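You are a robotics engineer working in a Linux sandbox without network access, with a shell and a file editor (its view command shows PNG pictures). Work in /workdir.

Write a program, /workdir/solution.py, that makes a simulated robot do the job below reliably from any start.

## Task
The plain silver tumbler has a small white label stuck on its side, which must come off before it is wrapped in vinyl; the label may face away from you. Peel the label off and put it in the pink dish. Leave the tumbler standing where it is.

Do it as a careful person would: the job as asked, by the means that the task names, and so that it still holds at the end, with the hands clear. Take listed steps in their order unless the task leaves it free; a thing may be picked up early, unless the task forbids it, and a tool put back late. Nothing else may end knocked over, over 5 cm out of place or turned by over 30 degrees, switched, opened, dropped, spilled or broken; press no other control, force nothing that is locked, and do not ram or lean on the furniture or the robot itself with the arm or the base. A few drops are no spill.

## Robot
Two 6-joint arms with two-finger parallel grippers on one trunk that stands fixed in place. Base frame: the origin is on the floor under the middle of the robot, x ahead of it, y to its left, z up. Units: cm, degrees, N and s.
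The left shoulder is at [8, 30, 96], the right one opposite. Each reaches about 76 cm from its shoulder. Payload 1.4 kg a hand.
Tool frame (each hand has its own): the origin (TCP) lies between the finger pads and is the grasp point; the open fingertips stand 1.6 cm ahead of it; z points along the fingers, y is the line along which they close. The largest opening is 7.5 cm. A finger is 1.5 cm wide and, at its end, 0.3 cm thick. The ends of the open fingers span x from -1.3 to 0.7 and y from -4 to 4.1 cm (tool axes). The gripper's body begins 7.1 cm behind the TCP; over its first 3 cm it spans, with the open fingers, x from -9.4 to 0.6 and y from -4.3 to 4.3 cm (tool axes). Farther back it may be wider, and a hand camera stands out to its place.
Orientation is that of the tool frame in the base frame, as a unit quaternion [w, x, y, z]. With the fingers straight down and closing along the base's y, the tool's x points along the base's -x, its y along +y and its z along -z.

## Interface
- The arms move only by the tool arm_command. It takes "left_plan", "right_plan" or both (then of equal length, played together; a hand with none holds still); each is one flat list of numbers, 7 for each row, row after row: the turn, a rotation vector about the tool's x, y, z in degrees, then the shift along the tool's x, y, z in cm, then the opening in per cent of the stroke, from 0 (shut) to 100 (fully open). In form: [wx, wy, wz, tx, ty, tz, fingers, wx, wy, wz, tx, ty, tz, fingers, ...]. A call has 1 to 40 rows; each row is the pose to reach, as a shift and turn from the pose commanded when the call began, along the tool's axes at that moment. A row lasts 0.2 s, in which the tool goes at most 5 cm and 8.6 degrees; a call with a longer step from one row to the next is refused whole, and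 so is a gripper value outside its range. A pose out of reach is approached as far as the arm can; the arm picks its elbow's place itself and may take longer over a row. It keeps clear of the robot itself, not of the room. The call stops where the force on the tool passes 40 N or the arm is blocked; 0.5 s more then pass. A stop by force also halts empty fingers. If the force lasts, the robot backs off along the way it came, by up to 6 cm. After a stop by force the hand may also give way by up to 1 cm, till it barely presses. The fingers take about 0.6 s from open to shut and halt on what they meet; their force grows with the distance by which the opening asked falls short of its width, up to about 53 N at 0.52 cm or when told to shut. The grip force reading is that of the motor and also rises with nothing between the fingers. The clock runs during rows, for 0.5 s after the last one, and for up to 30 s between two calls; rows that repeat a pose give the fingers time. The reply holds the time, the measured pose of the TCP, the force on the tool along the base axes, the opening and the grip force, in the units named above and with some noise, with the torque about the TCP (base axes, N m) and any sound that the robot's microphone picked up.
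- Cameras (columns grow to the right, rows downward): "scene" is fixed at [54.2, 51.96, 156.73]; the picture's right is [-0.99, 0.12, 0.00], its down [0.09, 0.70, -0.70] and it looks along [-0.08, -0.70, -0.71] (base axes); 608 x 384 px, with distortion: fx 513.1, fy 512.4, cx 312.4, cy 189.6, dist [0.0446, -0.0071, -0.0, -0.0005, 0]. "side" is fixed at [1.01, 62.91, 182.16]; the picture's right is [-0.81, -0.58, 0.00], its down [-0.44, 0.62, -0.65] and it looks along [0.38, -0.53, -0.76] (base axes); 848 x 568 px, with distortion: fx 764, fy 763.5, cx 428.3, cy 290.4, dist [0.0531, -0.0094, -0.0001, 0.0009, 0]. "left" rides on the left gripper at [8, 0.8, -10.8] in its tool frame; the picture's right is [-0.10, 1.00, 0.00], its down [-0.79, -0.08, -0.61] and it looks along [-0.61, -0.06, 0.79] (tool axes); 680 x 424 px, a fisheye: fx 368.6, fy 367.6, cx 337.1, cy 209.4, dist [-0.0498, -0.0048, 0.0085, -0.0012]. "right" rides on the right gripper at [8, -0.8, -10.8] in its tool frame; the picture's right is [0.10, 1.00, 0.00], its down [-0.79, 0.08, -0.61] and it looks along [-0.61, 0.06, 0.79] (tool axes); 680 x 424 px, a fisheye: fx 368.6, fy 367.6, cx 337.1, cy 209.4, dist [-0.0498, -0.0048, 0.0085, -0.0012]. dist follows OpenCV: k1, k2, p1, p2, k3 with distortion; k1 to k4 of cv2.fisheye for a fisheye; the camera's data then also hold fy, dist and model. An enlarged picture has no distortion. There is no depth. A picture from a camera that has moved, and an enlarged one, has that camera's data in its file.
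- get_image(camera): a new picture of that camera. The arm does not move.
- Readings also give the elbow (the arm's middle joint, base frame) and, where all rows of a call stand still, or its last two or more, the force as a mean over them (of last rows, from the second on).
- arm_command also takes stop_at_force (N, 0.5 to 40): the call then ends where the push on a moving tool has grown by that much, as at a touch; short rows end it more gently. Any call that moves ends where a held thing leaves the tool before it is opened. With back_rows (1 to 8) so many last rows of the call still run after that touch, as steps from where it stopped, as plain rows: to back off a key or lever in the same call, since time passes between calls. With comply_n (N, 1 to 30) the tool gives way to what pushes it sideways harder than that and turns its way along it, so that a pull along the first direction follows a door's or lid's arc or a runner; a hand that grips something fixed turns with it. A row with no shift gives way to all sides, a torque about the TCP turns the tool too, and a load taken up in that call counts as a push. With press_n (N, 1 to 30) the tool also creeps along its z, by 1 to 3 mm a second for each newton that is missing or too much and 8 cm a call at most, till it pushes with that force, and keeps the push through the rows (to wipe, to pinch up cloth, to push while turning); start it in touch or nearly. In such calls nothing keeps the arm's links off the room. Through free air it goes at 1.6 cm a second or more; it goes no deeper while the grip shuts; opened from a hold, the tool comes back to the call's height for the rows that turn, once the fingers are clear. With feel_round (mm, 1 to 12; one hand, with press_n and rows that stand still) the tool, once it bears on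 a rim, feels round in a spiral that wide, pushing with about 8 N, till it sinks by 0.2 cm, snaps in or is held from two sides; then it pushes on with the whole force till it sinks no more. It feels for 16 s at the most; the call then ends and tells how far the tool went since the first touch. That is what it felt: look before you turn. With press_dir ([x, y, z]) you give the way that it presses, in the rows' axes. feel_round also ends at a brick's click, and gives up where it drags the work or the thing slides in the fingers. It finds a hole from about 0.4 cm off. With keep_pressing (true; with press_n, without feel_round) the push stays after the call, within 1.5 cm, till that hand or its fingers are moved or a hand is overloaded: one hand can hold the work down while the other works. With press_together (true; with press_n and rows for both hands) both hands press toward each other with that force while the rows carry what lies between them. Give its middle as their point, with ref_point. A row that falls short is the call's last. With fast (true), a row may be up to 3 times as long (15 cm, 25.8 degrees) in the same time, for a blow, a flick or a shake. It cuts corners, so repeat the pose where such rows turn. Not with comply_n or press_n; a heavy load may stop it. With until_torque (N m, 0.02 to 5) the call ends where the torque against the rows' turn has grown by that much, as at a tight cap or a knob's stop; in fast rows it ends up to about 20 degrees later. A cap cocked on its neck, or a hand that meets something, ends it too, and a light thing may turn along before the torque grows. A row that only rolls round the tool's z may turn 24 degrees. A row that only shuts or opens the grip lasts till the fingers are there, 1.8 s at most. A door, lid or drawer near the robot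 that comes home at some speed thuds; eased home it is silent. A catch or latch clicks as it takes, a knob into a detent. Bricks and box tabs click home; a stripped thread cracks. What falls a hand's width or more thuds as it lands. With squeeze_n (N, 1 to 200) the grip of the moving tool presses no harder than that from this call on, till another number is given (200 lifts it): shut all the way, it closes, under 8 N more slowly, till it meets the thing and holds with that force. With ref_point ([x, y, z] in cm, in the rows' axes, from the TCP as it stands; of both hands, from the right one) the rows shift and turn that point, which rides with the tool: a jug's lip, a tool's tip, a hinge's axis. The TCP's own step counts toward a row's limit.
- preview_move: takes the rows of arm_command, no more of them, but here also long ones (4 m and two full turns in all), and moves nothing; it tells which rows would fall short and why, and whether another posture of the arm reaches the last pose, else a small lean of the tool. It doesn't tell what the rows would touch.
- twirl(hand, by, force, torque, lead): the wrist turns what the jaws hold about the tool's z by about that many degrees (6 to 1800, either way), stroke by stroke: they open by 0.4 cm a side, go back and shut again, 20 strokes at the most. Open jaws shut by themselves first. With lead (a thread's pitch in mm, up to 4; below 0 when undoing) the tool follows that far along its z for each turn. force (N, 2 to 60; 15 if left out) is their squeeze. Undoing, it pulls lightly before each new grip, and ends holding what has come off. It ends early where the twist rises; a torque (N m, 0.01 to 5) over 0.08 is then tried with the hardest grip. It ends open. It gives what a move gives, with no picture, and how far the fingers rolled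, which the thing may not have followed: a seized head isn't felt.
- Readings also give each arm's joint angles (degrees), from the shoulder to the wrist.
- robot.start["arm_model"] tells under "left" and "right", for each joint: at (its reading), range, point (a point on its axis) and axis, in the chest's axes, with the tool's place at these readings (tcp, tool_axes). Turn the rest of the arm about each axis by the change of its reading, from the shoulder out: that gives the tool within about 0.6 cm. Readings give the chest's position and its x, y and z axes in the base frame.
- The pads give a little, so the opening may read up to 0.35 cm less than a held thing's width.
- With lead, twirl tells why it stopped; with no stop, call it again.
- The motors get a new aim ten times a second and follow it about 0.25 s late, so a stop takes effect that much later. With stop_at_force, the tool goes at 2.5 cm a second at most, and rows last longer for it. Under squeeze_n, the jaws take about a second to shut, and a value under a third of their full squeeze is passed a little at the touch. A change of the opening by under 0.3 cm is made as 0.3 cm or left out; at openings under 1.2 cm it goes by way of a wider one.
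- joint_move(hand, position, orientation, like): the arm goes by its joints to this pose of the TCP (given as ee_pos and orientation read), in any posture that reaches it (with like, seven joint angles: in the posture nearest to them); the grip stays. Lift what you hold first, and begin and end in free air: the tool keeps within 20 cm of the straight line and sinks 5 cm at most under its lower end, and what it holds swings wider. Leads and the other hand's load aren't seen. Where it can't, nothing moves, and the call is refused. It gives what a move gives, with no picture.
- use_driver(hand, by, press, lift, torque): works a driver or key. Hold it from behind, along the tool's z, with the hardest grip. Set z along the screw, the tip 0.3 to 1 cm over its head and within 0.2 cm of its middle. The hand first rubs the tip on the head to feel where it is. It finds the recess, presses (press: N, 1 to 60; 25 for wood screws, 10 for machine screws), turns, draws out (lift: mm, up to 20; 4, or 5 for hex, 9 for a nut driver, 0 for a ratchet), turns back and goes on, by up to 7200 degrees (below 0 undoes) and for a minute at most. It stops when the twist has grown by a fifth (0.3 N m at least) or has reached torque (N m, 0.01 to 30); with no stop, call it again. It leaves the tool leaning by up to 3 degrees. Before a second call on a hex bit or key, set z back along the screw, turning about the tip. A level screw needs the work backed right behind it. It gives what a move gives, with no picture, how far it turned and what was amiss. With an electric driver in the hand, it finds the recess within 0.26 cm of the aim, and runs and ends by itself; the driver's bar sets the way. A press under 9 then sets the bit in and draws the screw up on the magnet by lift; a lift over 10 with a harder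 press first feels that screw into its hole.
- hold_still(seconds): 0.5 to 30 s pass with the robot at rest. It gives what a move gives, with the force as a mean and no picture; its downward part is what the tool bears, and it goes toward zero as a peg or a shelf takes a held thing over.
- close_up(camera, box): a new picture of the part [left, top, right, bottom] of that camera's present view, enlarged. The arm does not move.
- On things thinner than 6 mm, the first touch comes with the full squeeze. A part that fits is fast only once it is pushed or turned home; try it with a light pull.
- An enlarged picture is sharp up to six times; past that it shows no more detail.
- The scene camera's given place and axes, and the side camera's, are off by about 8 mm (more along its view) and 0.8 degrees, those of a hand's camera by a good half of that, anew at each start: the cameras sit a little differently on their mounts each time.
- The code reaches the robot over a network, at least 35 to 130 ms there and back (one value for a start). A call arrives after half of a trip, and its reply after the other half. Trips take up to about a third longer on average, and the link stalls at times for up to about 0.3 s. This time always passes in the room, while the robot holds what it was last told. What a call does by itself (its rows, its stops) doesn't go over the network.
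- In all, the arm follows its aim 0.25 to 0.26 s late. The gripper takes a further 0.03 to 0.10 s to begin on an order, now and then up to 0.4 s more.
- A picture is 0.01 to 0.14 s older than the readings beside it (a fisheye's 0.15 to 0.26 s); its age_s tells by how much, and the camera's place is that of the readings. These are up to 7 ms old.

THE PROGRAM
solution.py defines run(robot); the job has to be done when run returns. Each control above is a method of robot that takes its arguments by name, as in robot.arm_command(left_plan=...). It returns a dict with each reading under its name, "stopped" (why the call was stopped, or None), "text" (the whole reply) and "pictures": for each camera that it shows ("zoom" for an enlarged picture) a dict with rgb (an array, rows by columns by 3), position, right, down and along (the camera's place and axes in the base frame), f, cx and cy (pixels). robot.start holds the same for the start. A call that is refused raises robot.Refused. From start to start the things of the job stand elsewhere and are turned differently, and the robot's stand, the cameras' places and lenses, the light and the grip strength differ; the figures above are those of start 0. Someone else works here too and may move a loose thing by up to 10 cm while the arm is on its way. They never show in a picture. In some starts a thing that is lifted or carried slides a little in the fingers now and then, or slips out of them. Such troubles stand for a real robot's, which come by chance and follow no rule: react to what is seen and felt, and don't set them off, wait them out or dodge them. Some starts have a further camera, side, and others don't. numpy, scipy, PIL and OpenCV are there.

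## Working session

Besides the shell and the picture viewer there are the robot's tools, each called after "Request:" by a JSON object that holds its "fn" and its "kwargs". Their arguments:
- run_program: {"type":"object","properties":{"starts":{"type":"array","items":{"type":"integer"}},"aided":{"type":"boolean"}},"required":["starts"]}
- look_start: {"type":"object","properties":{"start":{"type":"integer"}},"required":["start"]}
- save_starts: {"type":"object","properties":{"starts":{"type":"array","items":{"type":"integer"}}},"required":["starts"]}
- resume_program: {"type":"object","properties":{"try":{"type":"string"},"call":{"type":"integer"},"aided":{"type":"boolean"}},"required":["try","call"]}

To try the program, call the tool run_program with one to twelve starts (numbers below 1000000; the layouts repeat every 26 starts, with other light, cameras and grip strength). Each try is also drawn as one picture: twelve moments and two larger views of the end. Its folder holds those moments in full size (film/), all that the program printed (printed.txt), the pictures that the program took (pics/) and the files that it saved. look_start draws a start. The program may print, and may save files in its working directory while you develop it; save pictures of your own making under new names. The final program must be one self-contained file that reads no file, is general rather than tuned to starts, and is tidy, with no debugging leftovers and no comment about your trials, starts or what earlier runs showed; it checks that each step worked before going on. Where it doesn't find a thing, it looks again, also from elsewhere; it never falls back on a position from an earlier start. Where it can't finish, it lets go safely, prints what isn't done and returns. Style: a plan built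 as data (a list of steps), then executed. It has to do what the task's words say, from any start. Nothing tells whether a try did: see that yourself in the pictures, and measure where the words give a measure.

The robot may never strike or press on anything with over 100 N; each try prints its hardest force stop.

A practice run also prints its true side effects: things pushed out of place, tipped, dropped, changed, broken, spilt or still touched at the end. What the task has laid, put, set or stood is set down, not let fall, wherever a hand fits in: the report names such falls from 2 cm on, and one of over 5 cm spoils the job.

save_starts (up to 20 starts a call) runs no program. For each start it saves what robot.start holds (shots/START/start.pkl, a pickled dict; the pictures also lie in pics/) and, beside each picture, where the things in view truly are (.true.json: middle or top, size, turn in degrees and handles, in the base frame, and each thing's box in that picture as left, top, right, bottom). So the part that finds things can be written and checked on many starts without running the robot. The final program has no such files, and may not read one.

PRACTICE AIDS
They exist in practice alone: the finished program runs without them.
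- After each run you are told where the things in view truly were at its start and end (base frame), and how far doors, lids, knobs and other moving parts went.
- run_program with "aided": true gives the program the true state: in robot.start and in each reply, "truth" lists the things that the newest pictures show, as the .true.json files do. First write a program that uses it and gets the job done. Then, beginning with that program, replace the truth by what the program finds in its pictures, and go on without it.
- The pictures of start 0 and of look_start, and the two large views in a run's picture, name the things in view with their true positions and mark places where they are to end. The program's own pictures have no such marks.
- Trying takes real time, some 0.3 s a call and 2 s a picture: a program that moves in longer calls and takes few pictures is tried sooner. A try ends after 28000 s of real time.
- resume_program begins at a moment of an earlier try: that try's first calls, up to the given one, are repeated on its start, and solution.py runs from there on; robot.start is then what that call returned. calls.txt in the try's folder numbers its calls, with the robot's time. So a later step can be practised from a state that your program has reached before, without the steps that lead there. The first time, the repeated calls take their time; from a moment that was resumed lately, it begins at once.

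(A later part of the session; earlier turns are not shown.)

View /workdir/pics/m_scene0.png

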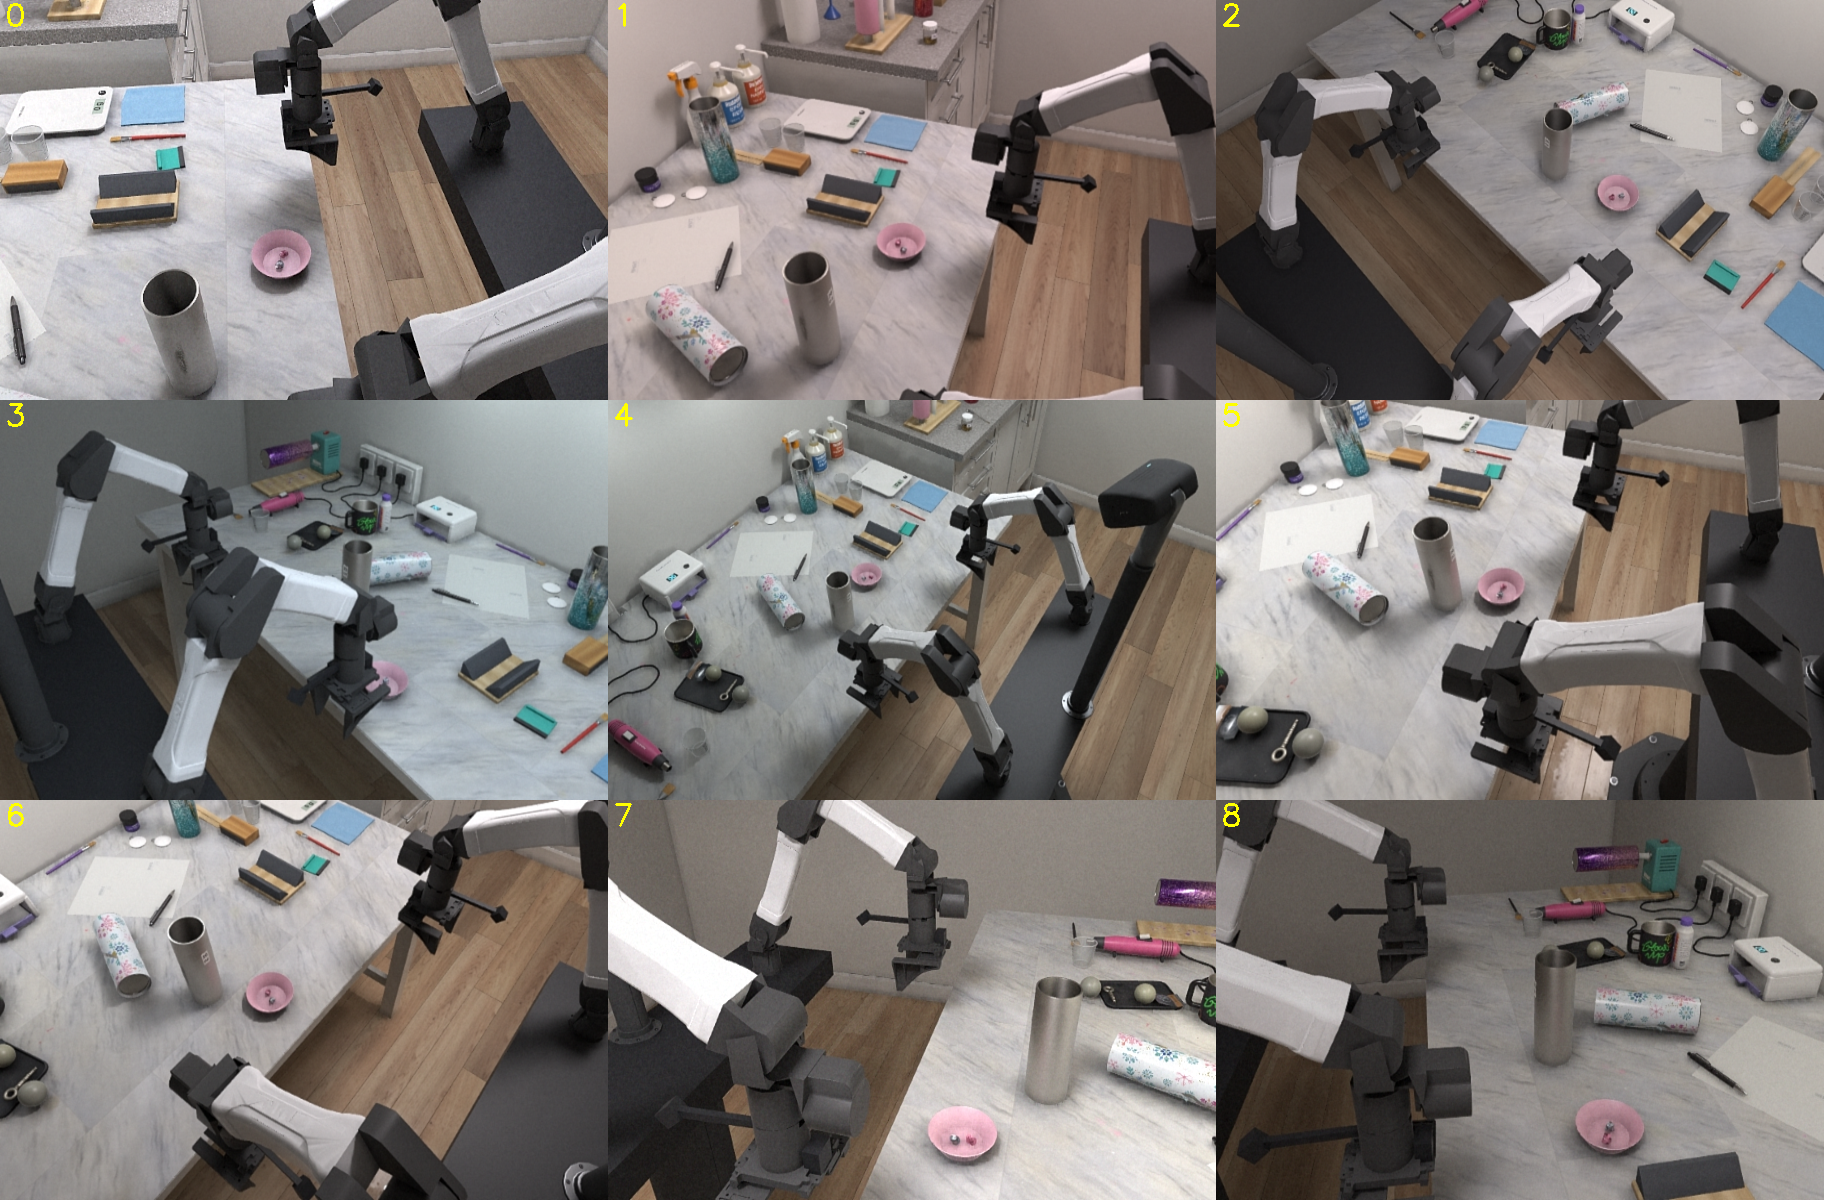

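View /workdir/pics/m_scene1.png

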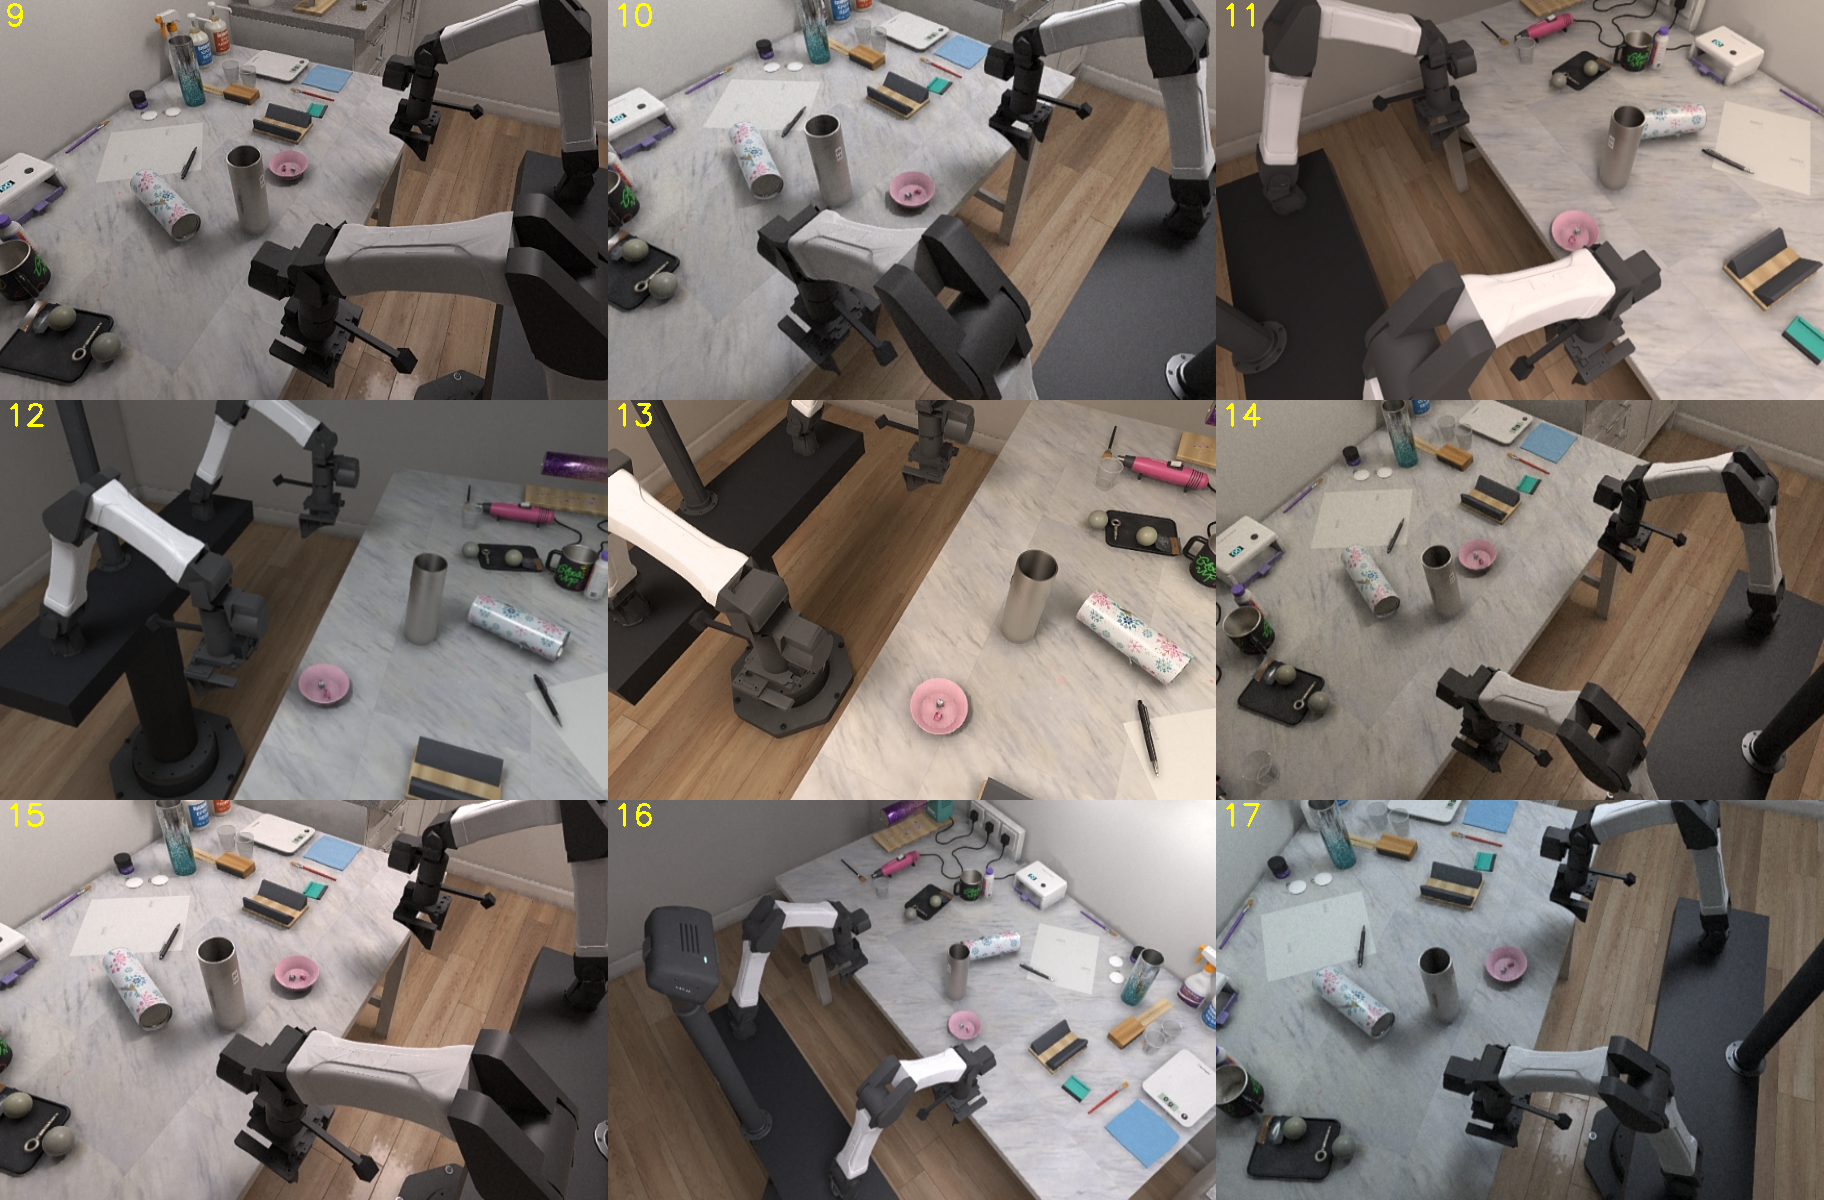

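```bash
cd /workdir; python3 - <<'E'
import json
for i in (11,13):
  print([t['name'] for t in json.load(open(f'shots/{i}/pics/000_side.true.json'))['things']])
E
cat > solution.py <<'E'
import numpy as np, cv2
from scipy.spatial.transform import Rotation as Rot
def quat(R):
    x,y,z,w=Rot.from_matrix(R).as_quat(); return [float(w),float(x),float(y),float(z)]
def run(robot):
    T={t['name']:t for t in robot.start['truth']} if isinstance(robot.start['truth'],list) else robot.start['truth']
    print(type(robot.start['truth']), robot.start['truth'])
    r=robot.close_up(camera='side',box=[270,245,330,295]); print(r['text']); print({k:v for k,v in r['pictures']['zoom'].items() if k!='rgb'})
    r=robot.close_up(camera='scene',box=[170,270,240,330])
    z=np.array([np.cos(np.radians(25)),np.sin(np.radians(25)),0]); x=np.array([0,0,1.]); y=np.cross(z,x)
    R=np.c_[x,y,z]
    r=robot.joint_move(hand='right',position=[45,-5,100],orientation=quat(R)); print(r['text'])
    r=robot.get_image(camera='right'); print(r['text'])
    r=robot.get_image(camera='side')
    r=robot.arm_command(right_plan=[0,0,0,-3,0,3,100, 0,0,0,-5,0,6,100, 0,0,0,-5,0,9,100]); print(r['text'], r['pictures'].keys() if 'pictures' in r else None)
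    r=robot.get_image(camera='right')
    r=robot.close_up(camera='right',box=[240,20,480,200])
E
```

```text
['size label', 'scrap dish', 'vinyl wad', 'vinyl wad']
['size label', 'scrap dish', 'vinyl wad', 'vinyl wad']
```

Request:
{"fn": "run_program", "kwargs": {"starts": [0], "aided": true}}

```text
start 0: the program crashed; ended at 0 s after 3 calls; force stops 0; side effects: none; picture: runs/003_start0/film.png
truly, at the start (base frame, cm): size label middle [63.3, 10.0, 95.0], turned -90.0 degrees; scrap dish middle [51.8, -9.0, 81.5], turned -112.0 degrees; vinyl wad middle [51.3, -10.4, 81.1], turned -112.0 degrees; vinyl wad middle [52.3, -8.0, 81.0], turned -112.0 degrees; blank tumbler middle [67.0, 10.0, 90.2], turned -180.0 degrees; vinyl squeegee middle [74.0, -40.1, 80.5], turned -82.0 degrees; resin ball middle [75.2, 47.9, 82.3], turned -90.0 degrees; tumbler cradle middle [79.5, -27.0, 82.1], turned -90.0 degrees; vinyl overhang middle [79.2, 20.1, 83.6], its own corners [[78.7, 20.2, 80.0], [78.7, 20.2, 80.0], [79.6, 19.9, 80.0], [79.6, 19.9, 80.0]], 39% lying open; paint brush middle [79.5, -48.0, 80.4], turned -2.0 degrees
truly, at the end (base frame, cm): size label middle [63.3, 10.0, 95.0], turned -90.0 degrees; scrap dish middle [51.8, -9.0, 81.5], turned -112.0 degrees; vinyl wad middle [51.3, -10.4, 81.1], turned -112.0 degrees; vinyl wad middle [52.3, -8.0, 81.0], turned -112.0 degrees; blank tumbler middle [67.0, 10.0, 90.2], turned -180.0 degrees; vinyl squeegee middle [74.0, -40.1, 80.5], turned -82.0 degrees; resin ball middle [75.2, 47.9, 82.3], turned -90.0 degrees; tumbler cradle middle [79.5, -27.0, 82.1], turned -90.0 degrees; vinyl overhang middle [79.2, 20.1, 83.6], its own corners [[78.7, 20.2, 80.0], [78.7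, 20.2, 80.0], [79.6, 19.9, 80.0], [79.6, 19.9, 80.0]], 39% lying open; paint brush middle [79.5, -48.0, 80.4], turned -2.0 degrees
<class 'list'> [{'name': 'size label', 'centre': [63.3, 10.0, 95.0], 'size': [1.6, 3.0, 0.0], 'yaw': -90.0, 'tilt': 90, 'foot_top_z': [93.5, 96.5]}, {'name': 'scrap dish', 'centre': [51.8, -9.0, 81.5], 'size': [10.8, 10.8, 3.0], 'yaw': -112.0, 'tilt': 0, 'foot_top_z': [80.0, 83.0]}, {'name': 'vinyl wad', 'centre': [51.3, -10.4, 81.1], 'size': [1.7, 1.5, 1.3], 'yaw': -112.0, 'tilt': 0, 'foot_top_z': [80.4, 81.7]}, {'name': 'vinyl wad', 'centre': [52.3, -8.0, 81.0], 'size': [1.7, 1.7, 1.2], 'yaw': -112.0, 'tilt': 0, 'foot_top_z': [80.4, 81.6]}, {'name': 'blank tumbler', 'centre': [67.0, 10.0, 90.2], 'size': [7.4, 7.4, 20.5], 'yaw': -180.0, 'tilt': 0, 'foot_top_z': [80.0, 100.5]}, {'name': 'vinyl squeegee', 'centre': [74.0, -40.1, 80.5], 'size': [7.0, 6.0, 1.1], 'yaw': -82.0, 'tilt': 0, 'foot_top_z': [80.0, 81.1]}, {'name': 'resin ball', 'centre': [75.2, 47.9, 82.3], 'size': [4.7, 4.6, 4.6], 'yaw': -90.0, 'tilt': 0, 'foot_top_z': [80.0, 84.6]}, {'name': 'tumbler cradle', 'centre': [79.5, -27.0, 82.1], 'size': [11.0, 16.0, 4.2], 'yaw': -90.0, 'tilt': 0, 'foot_top_z': [80.0, 84.2]}, {'name': 'vinyl overhang', 'centre': [79.2, 20.1, 83.6], 'corners': [[81.0, 23.3, 83.6], [80.1, 23.7, 83.6], [77.4, 16.8, 83.7], [78.3, 16.5, 83.7]], 'top_z': 87.4, 'own_corners': [[78.7, 20.2, 80.0], [78.7, 20.2, 80.0], [79.6, 19.9, 80.0], [79.6, 19.9, 80.0]], 'lies_open': 0.39}, {'name': 'paint brush', 'centre': [79.5, -48.0, 80.4], 'size': [17.0, 1.4, 0.9], 'yaw': -2.0, 'tilt': 0, 'foot_top_z': [80.0, 80.9]}]
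11.43 times; it has an f, cx and cy of its own
{'position': array([  1.01,  62.91, 182.16]), 'right': array([-0.815 , -0.5795,  0.    ]), 'down': array([-0.4413,  0.6207, -0.6481]), 'along': array([ 0.3755, -0.5282, -0.7616]), 'f': 8729.3, 'cx': 1887.7, 'cy': 518.7, 'age_s': 0.107}
Traceback (most recent call last):
  File "solution.py", line 12, in run
    r=robot.joint_move(hand='right',position=[45,-5,100],orientation=quat(R)); print(r['text'])
Refused: it found no way there; nothing moved
```

```bash
cd /workdir; ls -R runs | head -40; cat runs/003_start0/calls.txt
```

```text
runs:
003_start0

runs/003_start0:
calls.txt
film
film.png
pics
printed.txt
solution.py

runs/003_start0/film:
00_0s.png
01_0s.png
02_0s.png
03_0s.png
04_0s.png
05_0s.png
06_0s.png
07_0s.png
08_0s.png
09_0s.png
10_0s.png
11_0s.png

runs/003_start0/pics:
000_left.json
000_left.png
000_right.json
000_right.png
000_scene.json
000_scene.png
000_side.json
000_side.png
001_zoom.json
001_zoom.png
002_zoom.json
002_zoom.png
1 0.1 s close_up
2 0.2 s close_up
```

View /workdir/runs/003_start0/pics/001_zoom.png

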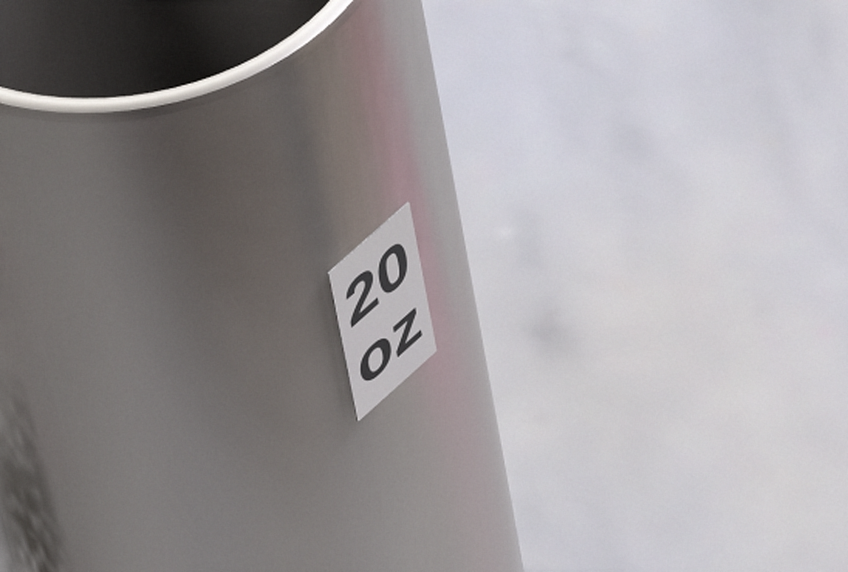

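View /workdir/runs/003_start0/pics/002_zoom.png

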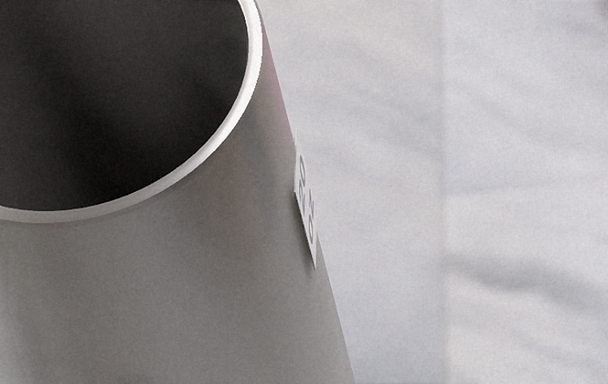

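```bash
cd /workdir; mkdir -p dev; cat > dev/base.py <<'E'
import numpy as np, cv2
from scipy.spatial.transform import Rotation as Rot
from scipy.optimize import least_squares
np.set_printoptions(precision=2,suppress=True,linewidth=160)
def quat(R):
    x,y,z,w=Rot.from_matrix(R).as_quat(); return [float(w),float(x),float(y),float(z)]
def mat(q):
    return Rot.from_quat([q[1],q[2],q[3],q[0]]).as_matrix()
def rv(v): return Rot.from_rotvec(np.radians(v)).as_matrix()
def frame(yaw,pitch,roll=0):
    """tool z heads yaw, pitched down by pitch; roll 0: camera below"""
    R0=np.array([[0,0,1.],[0,1,0],[-1,0,0]])
    return rv([0,0,yaw])@rv([0,pitch,0])@R0@rv([0,0,roll])
class Kin:
    def __init__(s,start,side):
        m=start['arm_model'][side]; s.at=np.array(m['at']); s.rng=np.array(m['range'])
        C=np.array(start['chest axes']).T; c=np.array(start['chest position'])
        s.pt=np.array(m['point'])@C.T+c; s.ax=np.array(m['axis'])@C.T
        s.tcp=C@np.array(m['tcp'])+c; s.R=C@np.array(m['tool_axes']).T
        s.idx=[0,1,3,4,5,6]
    def fk(s,q,pts=False):
        R=np.eye(3);t=np.zeros(3);P=[]
        for i in s.idx:
            P.append(R@s.pt[i]+t)
            Ri=rv(s.ax[i]*(q[i]-s.at[i])); t=R@(s.pt[i]-Ri@s.pt[i])+t; R=R@Ri
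        return (R@s.tcp+t,R@s.R,P) if pts else (R@s.tcp+t,R@s.R)
    def ik(s,p,R,q0=None):
        q=np.array(s.at if q0 is None else q0,float)
        def f(v):
            q[s.idx]=v; pp,RR=s.fk(q); return np.r_[pp-p,20*Rot.from_matrix(RR@R.T).as_rotvec()]
        lo,hi=s.rng[s.idx].T
        r=least_squares(f,np.clip(q[s.idx],lo+.1,hi-.1),bounds=(lo,hi),max_nfev=60); q[s.idx]=r.x
        return q,np.linalg.norm(r.fun)
class Hand:
    def __init__(s,robot,side):
        s.robot=robot;s.side=side;s.kin=Kin(robot.start,side);s.take(robot.start);s.p=s.pm.copy();s.R=s.Rm.copy();s.open=100
    def take(s,r):
        s.r=r;s.pm=np.array(r[s.side+'_ee_pos']);s.Rm=mat(r[s.side+'_orientation']);s.q=np.array(r[s.side+'_joint angles'])
        s.F=np.array(r[s.side+'_ft_force']);s.w=r[s.side+'_grip_width'];s.gf=r[s.side+'_grip_force']
    def jump(s,p,R):
        q,e=s.kin.ik(np.array(p,float),R,s.q)
        r=s.robot.joint_move(hand=s.side,position=[float(v) for v in p],orientation=quat(R),like=[float(v) for v in q])
        s.p=np.array(p,float);s.R=R;s.take(r);return r
    def go(s,p=None,R=None,op=None,step=2.,ang=6.,hold=0,**kw):
        p=s.p if p is None else np.array(p,float);R=s.R if R is None else R;op=s.open if op is None else op
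        d=s.R.T@(p-s.p);w=np.degrees(Rot.from_matrix(s.R.T@R).as_rotvec())
        n=int(min(40-hold,max(1,np.ceil(np.linalg.norm(d)/step),np.ceil(np.linalg.norm(w)/ang))))
        rows=[]
        for i in list(range(1,n+1))+[n]*hold: rows+=[*(w*i/n),*(d*i/n),op]
        r=s.robot.arm_command(**{s.side+'_plan':[float(v) for v in rows]},**kw)
        s.take(r);s.p=p;s.R=R;s.open=op
        if r['stopped']: print('STOP',r['stopped']);s.p=s.pm.copy();s.R=s.Rm.copy()
        return r
    def say(s,tag=''):
        print(tag,s.side,'t',s.r['t'],'cmd',s.p,'meas',s.pm,'dR',np.degrees(Rot.from_matrix(s.Rm@s.R.T).as_rotvec()),'F',s.F,'w',s.w,'gf',s.gf,'q',s.q)
def proj(c,P):
    P=np.atleast_2d(P)-c['position'];X=np.c_[P@c['right'],P@c['down'],P@c['along']]
    x=X[:,:2]/X[:,2:];r=np.linalg.norm(x,axis=1,keepdims=True);k=c.get('dist')
    if k is not None:
        if c['model']=='fisheye':
            rr=np.linalg.norm(X[:,:2],axis=1,keepdims=True)+1e-12;th=np.arctan2(rr,X[:,2:]);x=X[:,:2]/rr*th*(1+k[0]*th**2+k[1]*th**4+k[2]*th**6+k[3]*th**8)
        else: x=x*(1+k[0]*r**2+k[1]*r**4+k[4]*r**6)
    return x*[c['f'],c.get('fy',c['f'])]+[c['cx'],c['cy']]
def zoom(robot,cam,c,P,half):
    u=proj(c,P)[0];H,W=c['rgb'].shape[:2];hy=half*H/W
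    u=[np.clip(u[0],half,W-half),np.clip(u[1],hy,H-hy)]
    return robot.close_up(camera=cam,box=[int(u[0]-half),int(u[1]-hy),int(u[0]+half),int(u[1]+hy)])
def truth(r,names=('size label','blank tumbler')):
    return {t['name']:(t['centre'],t.get('yaw'),t.get('tilt')) for t in r.get('truth',[]) if t['name'] in names}
E
cat > dev/reach.py <<'E'
exec(open('dev/base.py').read())
import pickle
s=pickle.load(open('shots/0/start.pkl','rb'))
K={h:Kin(s,h) for h in('left','right')}
for T in [(67,10),(67,5),(72,0),(72,5),(72,10),(77,0),(77,5),(77,10)]:
    for h in K:
        out=[]
        for pitch in (0,15,30,45):
          for roll in (0,):
            q,e=K[h].ik(np.array([T[0]-3.7-1.6*np.cos(np.radians(pitch)),T[1],95+1.6*np.sin(np.radians(pitch))]),frame(0,pitch,roll))
            out.append((pitch,round(float(e),1)))
        print(T,h,out,q)
E
python3 dev/reach.py
cat > dev/e1.py <<'E'
def run(robot):
    L=Hand(robot,'left');side=robot.start['pictures']['side'];scene=robot.start['pictures']['scene']
    lab=np.array(truth(robot.start)['size label'][0])
    r=L.jump(lab+[-20,0,3],frame(0,10));L.say();print(r['text'])
    robot.get_image(camera='left')
    r=L.go(lab+[-8,0,0],frame(0,0));L.say();print(r.keys(),r['pictures'].keys())
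    robot.get_image(camera='left')
    r=L.go(lab+[-4,0,0],op=35,hold=3);L.say()
    robot.get_image(camera='left');robot.get_image(camera='side')
    robot.close_up(camera='left',box=[260,110,420,210])
    zoom(robot,'side',side,lab+[-2,0,0],70);zoom(robot,'scene',scene,lab+[-2,0,0],50)
E
cat dev/base.py dev/e1.py > solution.py
```

```text
(67, 10) left [(0, 0.0), (15, 0.0), (30, 0.0), (45, 0.0)] [ 22.82  47.43   0.    50.45  39.45 105.91  16.57]
(67, 10) right [(0, 0.0), (15, 0.0), (30, 1.5), (45, 4.9)] [ 39.93  70.57   0.    13.76  46.31 115.86  26.54]
(67, 5) left [(0, 0.0), (15, 0.0), (30, 0.0), (45, 0.0)] [ 27.74  58.26   0.    30.2   50.03 109.21  20.41]
(67, 5) right [(0, 0.0), (15, 0.0), (30, 0.0), (45, 3.0)] [ 36.28  68.98   0.    13.76  51.25 114.12  25.16]
(72, 0) left [(0, 0.0), (15, 0.0), (30, 0.0), (45, 3.7)] [ 29.62  69.91   0.    13.76  46.76 109.74  19.68]
(72, 0) right [(0, 0.0), (15, 0.0), (30, 0.0), (45, 3.7)] [ 29.64  69.92   0.    13.76  46.75 109.76  19.69]
(72, 5) left [(0, 0.0), (15, 0.0), (30, 0.0), (45, 2.3)] [ 25.39  68.69   0.    13.76  50.3  107.27  17.39]
(72, 5) right [(0, 0.0), (15, 0.0), (30, 1.9), (45, 5.4)] [ 33.52  71.3    0.    13.76  42.63 111.8   21.49]
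(72, 10) left [(0, 0.0), (15, 0.0), (30, 0.0), (45, 1.0)] [ 20.82  67.66   0.    13.76  53.22 104.41  14.62]
(72, 10) right [(0, 0.0), (15, 0.9), (30, 3.9), (45, 7.3)] [ 37.05  72.81   0.    13.76  38.02 113.44  22.85]
(77, 0) left [(0, 0.0), (15, 0.0), (30, 2.8), (45, 6.4)] [ 27.35  72.44   0.    13.76  37.97 107.67  16.77]
(77, 0) right [(0, 0.0), (15, 0.0), (30, 2.8), (45, 6.4)] [ 27.37  72.45   0.    13.75  37.96 107.69  16.78]
(77, 5) left [(0, 0.0), (15, 0.0), (30, 1.2), (45, 5.0)] [ 23.36  71.3    0.    13.76  41.29 105.43  14.73]
(77, 5) right [(0, 0.0), (15, 1.6), (30, 4.6), (45, 8.1)] [ 31.07  73.72   0.    13.76  34.17 109.56  18.45]
(77, 10) left [(0, 0.0), (15, 0.0), (30, 0.0), (45, 3.8)] [ 19.09  70.33   0.    13.76  44.08 102.83  12.33]
(77, 10) right [(0, 2.1), (15, 3.9), (30, 6.7), (45, 10.0)] [ 34.47  75.09   0.    13.76  30.04 111.05  19.8 ]
```

Request:
{"fn": "run_program", "kwargs": {"starts": [0], "aided": true}}

```text
start 0: the program ran to its end; ended at 6 s after 10 calls; force stops 0; side effects: none; picture: runs/004_start0/film.png
truly, at the start (base frame, cm): size label middle [63.3, 10.0, 95.0], turned -90.0 degrees; scrap dish middle [51.8, -9.0, 81.5], turned -112.0 degrees; vinyl wad middle [51.3, -10.4, 81.1], turned -112.0 degrees; vinyl wad middle [52.3, -8.0, 81.0], turned -112.0 degrees; blank tumbler middle [67.0, 10.0, 90.2], turned -180.0 degrees; vinyl squeegee middle [74.0, -40.1, 80.5], turned -82.0 degrees; resin ball middle [75.2, 47.9, 82.3], turned -90.0 degrees; tumbler cradle middle [79.5, -27.0, 82.1], turned -90.0 degrees; vinyl overhang middle [79.2, 20.1, 83.6], its own corners [[78.7, 20.2, 80.0], [78.7, 20.2, 80.0], [79.6, 19.9, 80.0], [79.6, 19.9, 80.0]], 39% lying open; paint brush middle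 [79.5, -48.0, 80.4], turned -2.0 degrees
truly, at the end (base frame, cm): size label middle [63.3, 10.0, 95.0], turned -90.0 degrees; scrap dish middle [51.8, -9.0, 81.5], turned -112.0 degrees; blank tumbler middle [67.0, 10.0, 90.2], turned -180.0 degrees; vinyl wad middle [51.3, -10.4, 81.1], turned -112.0 degrees; vinyl wad middle [52.3, -8.0, 81.0], turned -112.0 degrees; vinyl overhang middle [79.2, 20.1, 83.6], its own corners [[78.7, 20.2, 80.0], [78.7, 20.2, 80.0], [79.6, 19.9, 80.0], [79.6, 19.9, 80.0]], 39% lying open; long vinyl strip middle [85.3, 14.9, 81.2], its own corners [[89.4, 12.1, 82.6], [80.0, 18.5, 80.2], [80.4, 18.9, 80.1], [89.5, 12.1, 82.1]], 100% lying open; snowflake tumbler middle [88.8, 16.3, 83.7], turned -111.0 degrees; vinyl squeegee middle [74.0, -40.1, 80.5], turned -82.0 degrees; weeding pen button middle [93.4, 4.7, 80.6], slid to -0.0 (shut 0.0, open 0.5); tumbler cradle middle [79.5, -27.0, 82.1], turned -90.0 degrees; weeding pen middle [95.9, -1.5, 80.7], turned 21.0 degrees; resin ball middle [75.2, 47.9, 82.3], turned -90.0 degrees; paint brush middle [79.5, -48.0, 80.4], turned -2.0 degrees
truly, parts that move: weeding pen button slides from 0 (shut) to 5 (open) mm: -0 at the start, -0 to -0 on the way, -0 at the end
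 left t 1.4 cmd [43.3 10.  98. ] meas [43.49  9.99 97.83] dR [ 0.31  0.55 -0.19] F [ 5.5 -3.9 -2.7] w 7.5 gf 0.1 q [ 42.3   1.1   0.  140.2 -37.3 131.2   9.1]
t: 1.4
left_ee_pos: [43.49, 9.99, 97.83]
left_orientation: [0.639, 0.003, 0.769, 0.001]
left_ft_force: [5.5, -3.9, -2.7]
left_torque: [0.0, 0.0, -0.12]
left_grip_width: 7.5
left_grip_force: 0.1
left_joint angles: [42.3, 1.1, 0.0, 140.2, -37.3, 131.2, 9.1]
left_elbow: [7.89, 28.29, 122.39]
right_ee_pos: [39.78, -29.93, 88.45]
right_orientation: [0.002, -0.005, 1.0, -0.004]
right_ft_force: [0.2, 0.2, 0.0]
right_torque: [-0.02, -0.03, 0.03]
right_grip_width: 7.5
right_grip_force: 0.0
right_joint angles: [0.3, 26.8, 0.0, 93.3, 59.8, 90.4, -0.3]
right_elbow: [19.91, -29.89, 119.58]
chest position: [-0.0, -0.01, 96.0]
chest axes: [[1.0, 0.0, 0.0], [0.0, 1.0, 0.0], [0.0, 0.0, 1.0]]
 left t 3.5 cmd [55.3 10.  95. ] meas [55.01 10.05 95.01] dR [0.   0.32 0.16] F [-3.9  2.3  1.9] w 7.5 gf 0.0 q [ 31.8  28.9   0.  125.8 -64.3 122.    0.1]
dict_keys(['stopped', 'text', 't', 'left_ee_pos', 'left_orientation', 'left_ft_force', 'left_torque', 'left_grip_width', 'left_grip_force', 'left_joint angles', 'left_elbow', 'right_ee_pos', 'right_orientation', 'right_ft_force', 'right_torque', 'right_grip_width', 'right_grip_force', 'right_joint angles', 'right_elbow', "left joints allow a turn about the tool's z of", 'chest position', 'chest axes', 'truth', 'pictures']) dict_keys([])
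 left t 5.1 cmd [59.3 10.  95. ] meas [59.05 10.01 95.48] dR [-0.4  -0.57 -0.08] F [-3.4  1.8  1.1] w 2.62 gf 0.1 q [ 28.7  33.9   0.  116.4 -61.  118.7   0.1]
```

```bash
cd /workdir; cat > dev/mont.py <<'E'
import sys,cv2,numpy as np,glob,os
def mont(files,out='pics/m.png',cols=3,w=640):
    ims=[]
    for f in files:
        im=cv2.imread(f);h=int(w*0.64);s=min(w/im.shape[1],h/im.shape[0]);im=cv2.resize(im,None,fx=s,fy=s,interpolation=cv2.INTER_AREA)
        c=np.zeros((h,w,3),np.uint8);c[:im.shape[0],:im.shape[1]]=im[:h,:w];cv2.putText(c,f.split('/')[-3][:3]+' '+os.path.basename(f)[:-4] if f.count('/')>1 else f,(4,18),0,.6,(0,255,255),2);ims.append(c)
    while len(ims)%cols: ims.append(np.zeros_like(ims[0]))
    cv2.imwrite(out,np.vstack([np.hstack(ims[i:i+cols]) for i in range(0,len(ims),cols)]))
if __name__=='__main__':
    mont(sys.argv[3:],cols=int(sys.argv[1]),w=int(sys.argv[2]))
E
python3 dev/mont.py 3 600 $(ls runs/004*/pics/*.png | grep -v /000_)
```

```text
(no output)
```

View /workdir/pics/m.png

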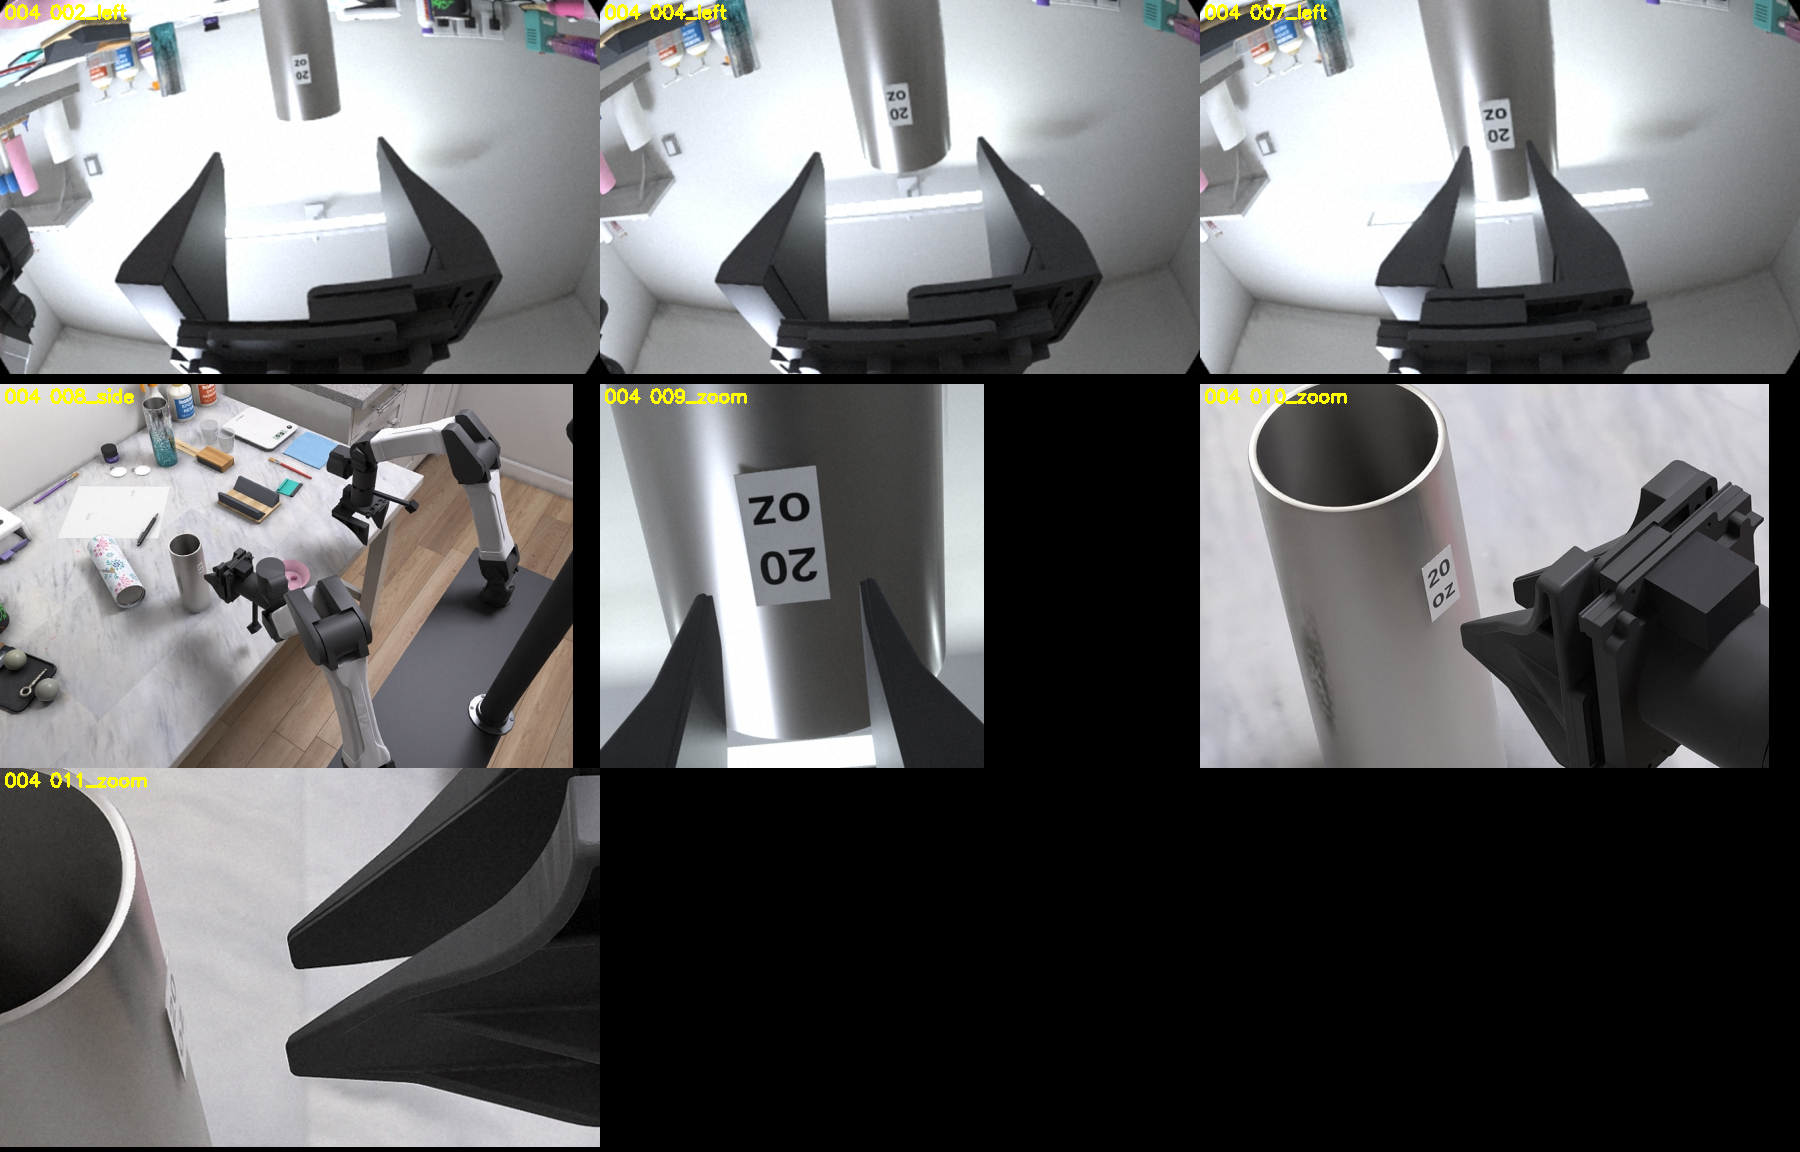

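```bash
cd /workdir; cat > dev/e2.py <<'E'
def run(robot):
    L=Hand(robot,'left');side=robot.start['pictures']['side'];scene=robot.start['pictures']['scene']
    lab=np.array(truth(robot.start)['size label'][0])
    def look(tag):
        L.say(tag)
        r=robot.close_up(camera='left',box=[260,110,420,210])
        r=zoom(robot,'scene',scene,lab+[-0.5,0,0],40);print('   ',truth(r))
    r=L.jump(lab+[-20,0,3],frame(0,10))
    r=L.go(lab+[-8,0,0],frame(0,0))
    r=L.go(lab+[-4,0,-0.4],op=33,hold=3)
    for d in (-2,-1.5,-1.1,-0.7):
        L.go(lab+[d,0,-0.4],step=0.25);look(d)
    L.go(op=0,hold=6,squeeze_n=3);look('shut')
    for d in (-1.2,-2,-4):
        L.go(lab+[d,0,-0.4],step=0.25);look(d)
E
cat dev/base.py dev/e2.py > solution.py
```

```text
(no output)
```

Request:
{"fn": "run_program", "kwargs": {"starts": [0], "aided": true}}

```text
start 0: the program ran to its end; ended at 19 s after 27 calls; force stops 0; side effects: size label is still touched; picture: runs/005_start0/film.png
truly, at the start (base frame, cm): size label middle [63.3, 10.0, 95.0], turned -90.0 degrees; scrap dish middle [51.8, -9.0, 81.5], turned -112.0 degrees; vinyl wad middle [51.3, -10.4, 81.1], turned -112.0 degrees; vinyl wad middle [52.3, -8.0, 81.0], turned -112.0 degrees; blank tumbler middle [67.0, 10.0, 90.2], turned -180.0 degrees; vinyl squeegee middle [74.0, -40.1, 80.5], turned -82.0 degrees; resin ball middle [75.2, 47.9, 82.3], turned -90.0 degrees; tumbler cradle middle [79.5, -27.0, 82.1], turned -90.0 degrees; vinyl overhang middle [79.2, 20.1, 83.6], its own corners [[78.7, 20.2, 80.0], [78.7, 20.2, 80.0], [79.6, 19.9, 80.0], [79.6, 19.9, 80.0]], 39% lying open; paint brush middle [79.5, -48.0, 80.4], turned -2.0 degrees
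truly, at the end (base frame, cm): size label middle [61.1, 10.4, 93.8], turned -91.0 degrees; scrap dish middle [51.8, -9.0, 81.5], turned -112.0 degrees; blank tumbler middle [67.0, 10.1, 90.2], turned 179.0 degrees; vinyl wad middle [52.3, -8.0, 81.0], turned -112.0 degrees; vinyl overhang middle [79.2, 20.1, 83.6], its own corners [[78.7, 20.2, 80.0], [78.7, 20.2, 80.0], [79.6, 19.9, 80.0], [79.6, 19.9, 80.0]], 39% lying open; vinyl wad middle [51.3, -10.4, 81.1], turned -112.0 degrees; long vinyl strip middle [85.3, 14.9, 81.2], its own corners [[89.4, 12.1, 82.6], [80.0, 18.5, 80.2], [80.4, 18.9, 80.1], [89.5, 12.1, 82.1]], 100% lying open; snowflake tumbler middle [88.8, 16.3, 83.7], turned -111.0 degrees; weeding pen button middle [93.4, 4.7, 80.6], slid to -0.0 (shut 0.0, open 0.5); vinyl squeegee middle [74.0, -40.1, 80.5], turned -82.0 degrees; weeding pen middle [95.9, -1.5, 80.7], turned 21.0 degrees; tumbler cradle middle [79.5, -27.0, 82.1], turned -90.0 degrees; resin ball middle [75.2, 47.9, 82.3], turned -90.0 degrees; paint brush middle [79.5, -48.0, 80.4], turned -2.0 degrees
truly, parts that move: weeding pen button slides from 0 (shut) to 5 (open) mm: -0 at the start, -0 to -0 on the way, -0 at the end
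-2 left t 7.4 cmd [61.3 10.  94.6] meas [61.08  9.97 95.05] dR [-0.49 -0.49  0.16] F [-3.7  1.6  0.9] w 2.52 gf 0.1 q [ 27.6  37.3   0.  111.1 -59.  117.8   0.3]
    {'size label': ([63.3, 10.0, 95.0], -90.0, 90), 'blank tumbler': ([67.0, 10.0, 90.2], -180.0, 0)}
-1.5 left t 8.5 cmd [61.8 10.  94.6] meas [61.58  9.86 94.98] dR [-0.49 -0.49  0.16] F [-4.5  1.6  1.2] w 2.52 gf 0.0 q [ 27.4  38.2   0.  109.7 -58.5 117.7   0.2]
    {'size label': ([63.3, 10.0, 95.0], -90.0, 90), 'blank tumbler': ([67.0, 10.0, 90.2], -180.0, 0)}
-1.1 left t 9.7 cmd [62.2 10.  94.6] meas [61.99  9.9  95.07] dR [-0.49 -0.49  0.32] F [-8.6  4.1  2.4] w 2.52 gf 0.8 q [ 27.1  38.6   0.  108.7 -57.9 117.4   0.2]
    {'size label': ([63.3, 10.0, 95.0], -90.0, 90), 'blank tumbler': ([67.0, 10.0, 90.3], -180.0, 0)}
-0.7 left t 10.8 cmd [62.6 10.  94.6] meas [62.33  9.86 95.25] dR [-0.57 -0.65  0.41] F [-3.8  1.7  0.2] w 2.52 gf 0.0 q [ 27.   39.    0.  107.6 -57.4 117.4   0.2]
    {'size label': ([63.7, 9.9, 95.2], -90.0, 88), 'blank tumbler': ([67.3, 9.9, 90.3], 180.0, 2)}
shut left t 13.6 cmd [62.6 10.  94.6] meas [62.44  9.89 95.19] dR [-0.57 -0.65  0.08] F [-4.1  2.   1. ] w 1.57 gf 2.8 q [ 26.8  39.2   0.  107.5 -57.4 116.9   0.2]
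    {'size label': ([64.0, 10.0, 95.3], -90.0, 87), 'blank tumbler': ([67.5, 10.0, 90.4], 180.0, 3)}
-1.2 left t 14.7 cmd [62.1 10.  94.6] meas [62.34  9.84 95.18] dR [-0.65 -0.81  0.  ] F [ 1.8 -1.   0.4] w 1.57 gf 2.9 q [ 26.9  39.1   0.  107.8 -57.8 116.9   0.2]
    {'size label': ([63.9, 10.0, 95.3], -90.0, 88), 'blank tumbler': ([67.4, 10.0, 90.4], 180.0, 2)}
-2 left t 16.2 cmd [61.3 10.  94.6] meas [61.51  9.92 94.58] dR [-0.4  -0.4  -0.24] F [ 3.6 -2.   0.5] w 1.57 gf 3.7 q [ 27.2  38.6   0.  110.2 -59.3 117.1   0.2]
    {'size label': ([63.1, 10.2, 94.6], -91.0, 88), 'blank tumbler': ([67.0, 10.1, 90.2], 179.0, 0)}
-4 left t 18.6 cmd [59.3 10.  94.6] meas [59.47 10.06 93.82] dR [ 0.32  1.05 -0.16] F [ 4.1 -1.8 -0.3] w 1.57 gf 3.7 q [ 28.4  36.1   0.  115.2 -60.2 118.3   0.2]
    {'size label': ([61.1, 10.4, 93.8], -91.0, 87), 'blank tumbler': ([67.0, 10.1, 90.2], 179.0, 0)}
```

```bash
cd /workdir; python3 dev/mont.py 4 460 $(ls $(ls -d runs/* | tail -1)/pics/*.png | grep -v /000_)
```

```text
(no output)
```

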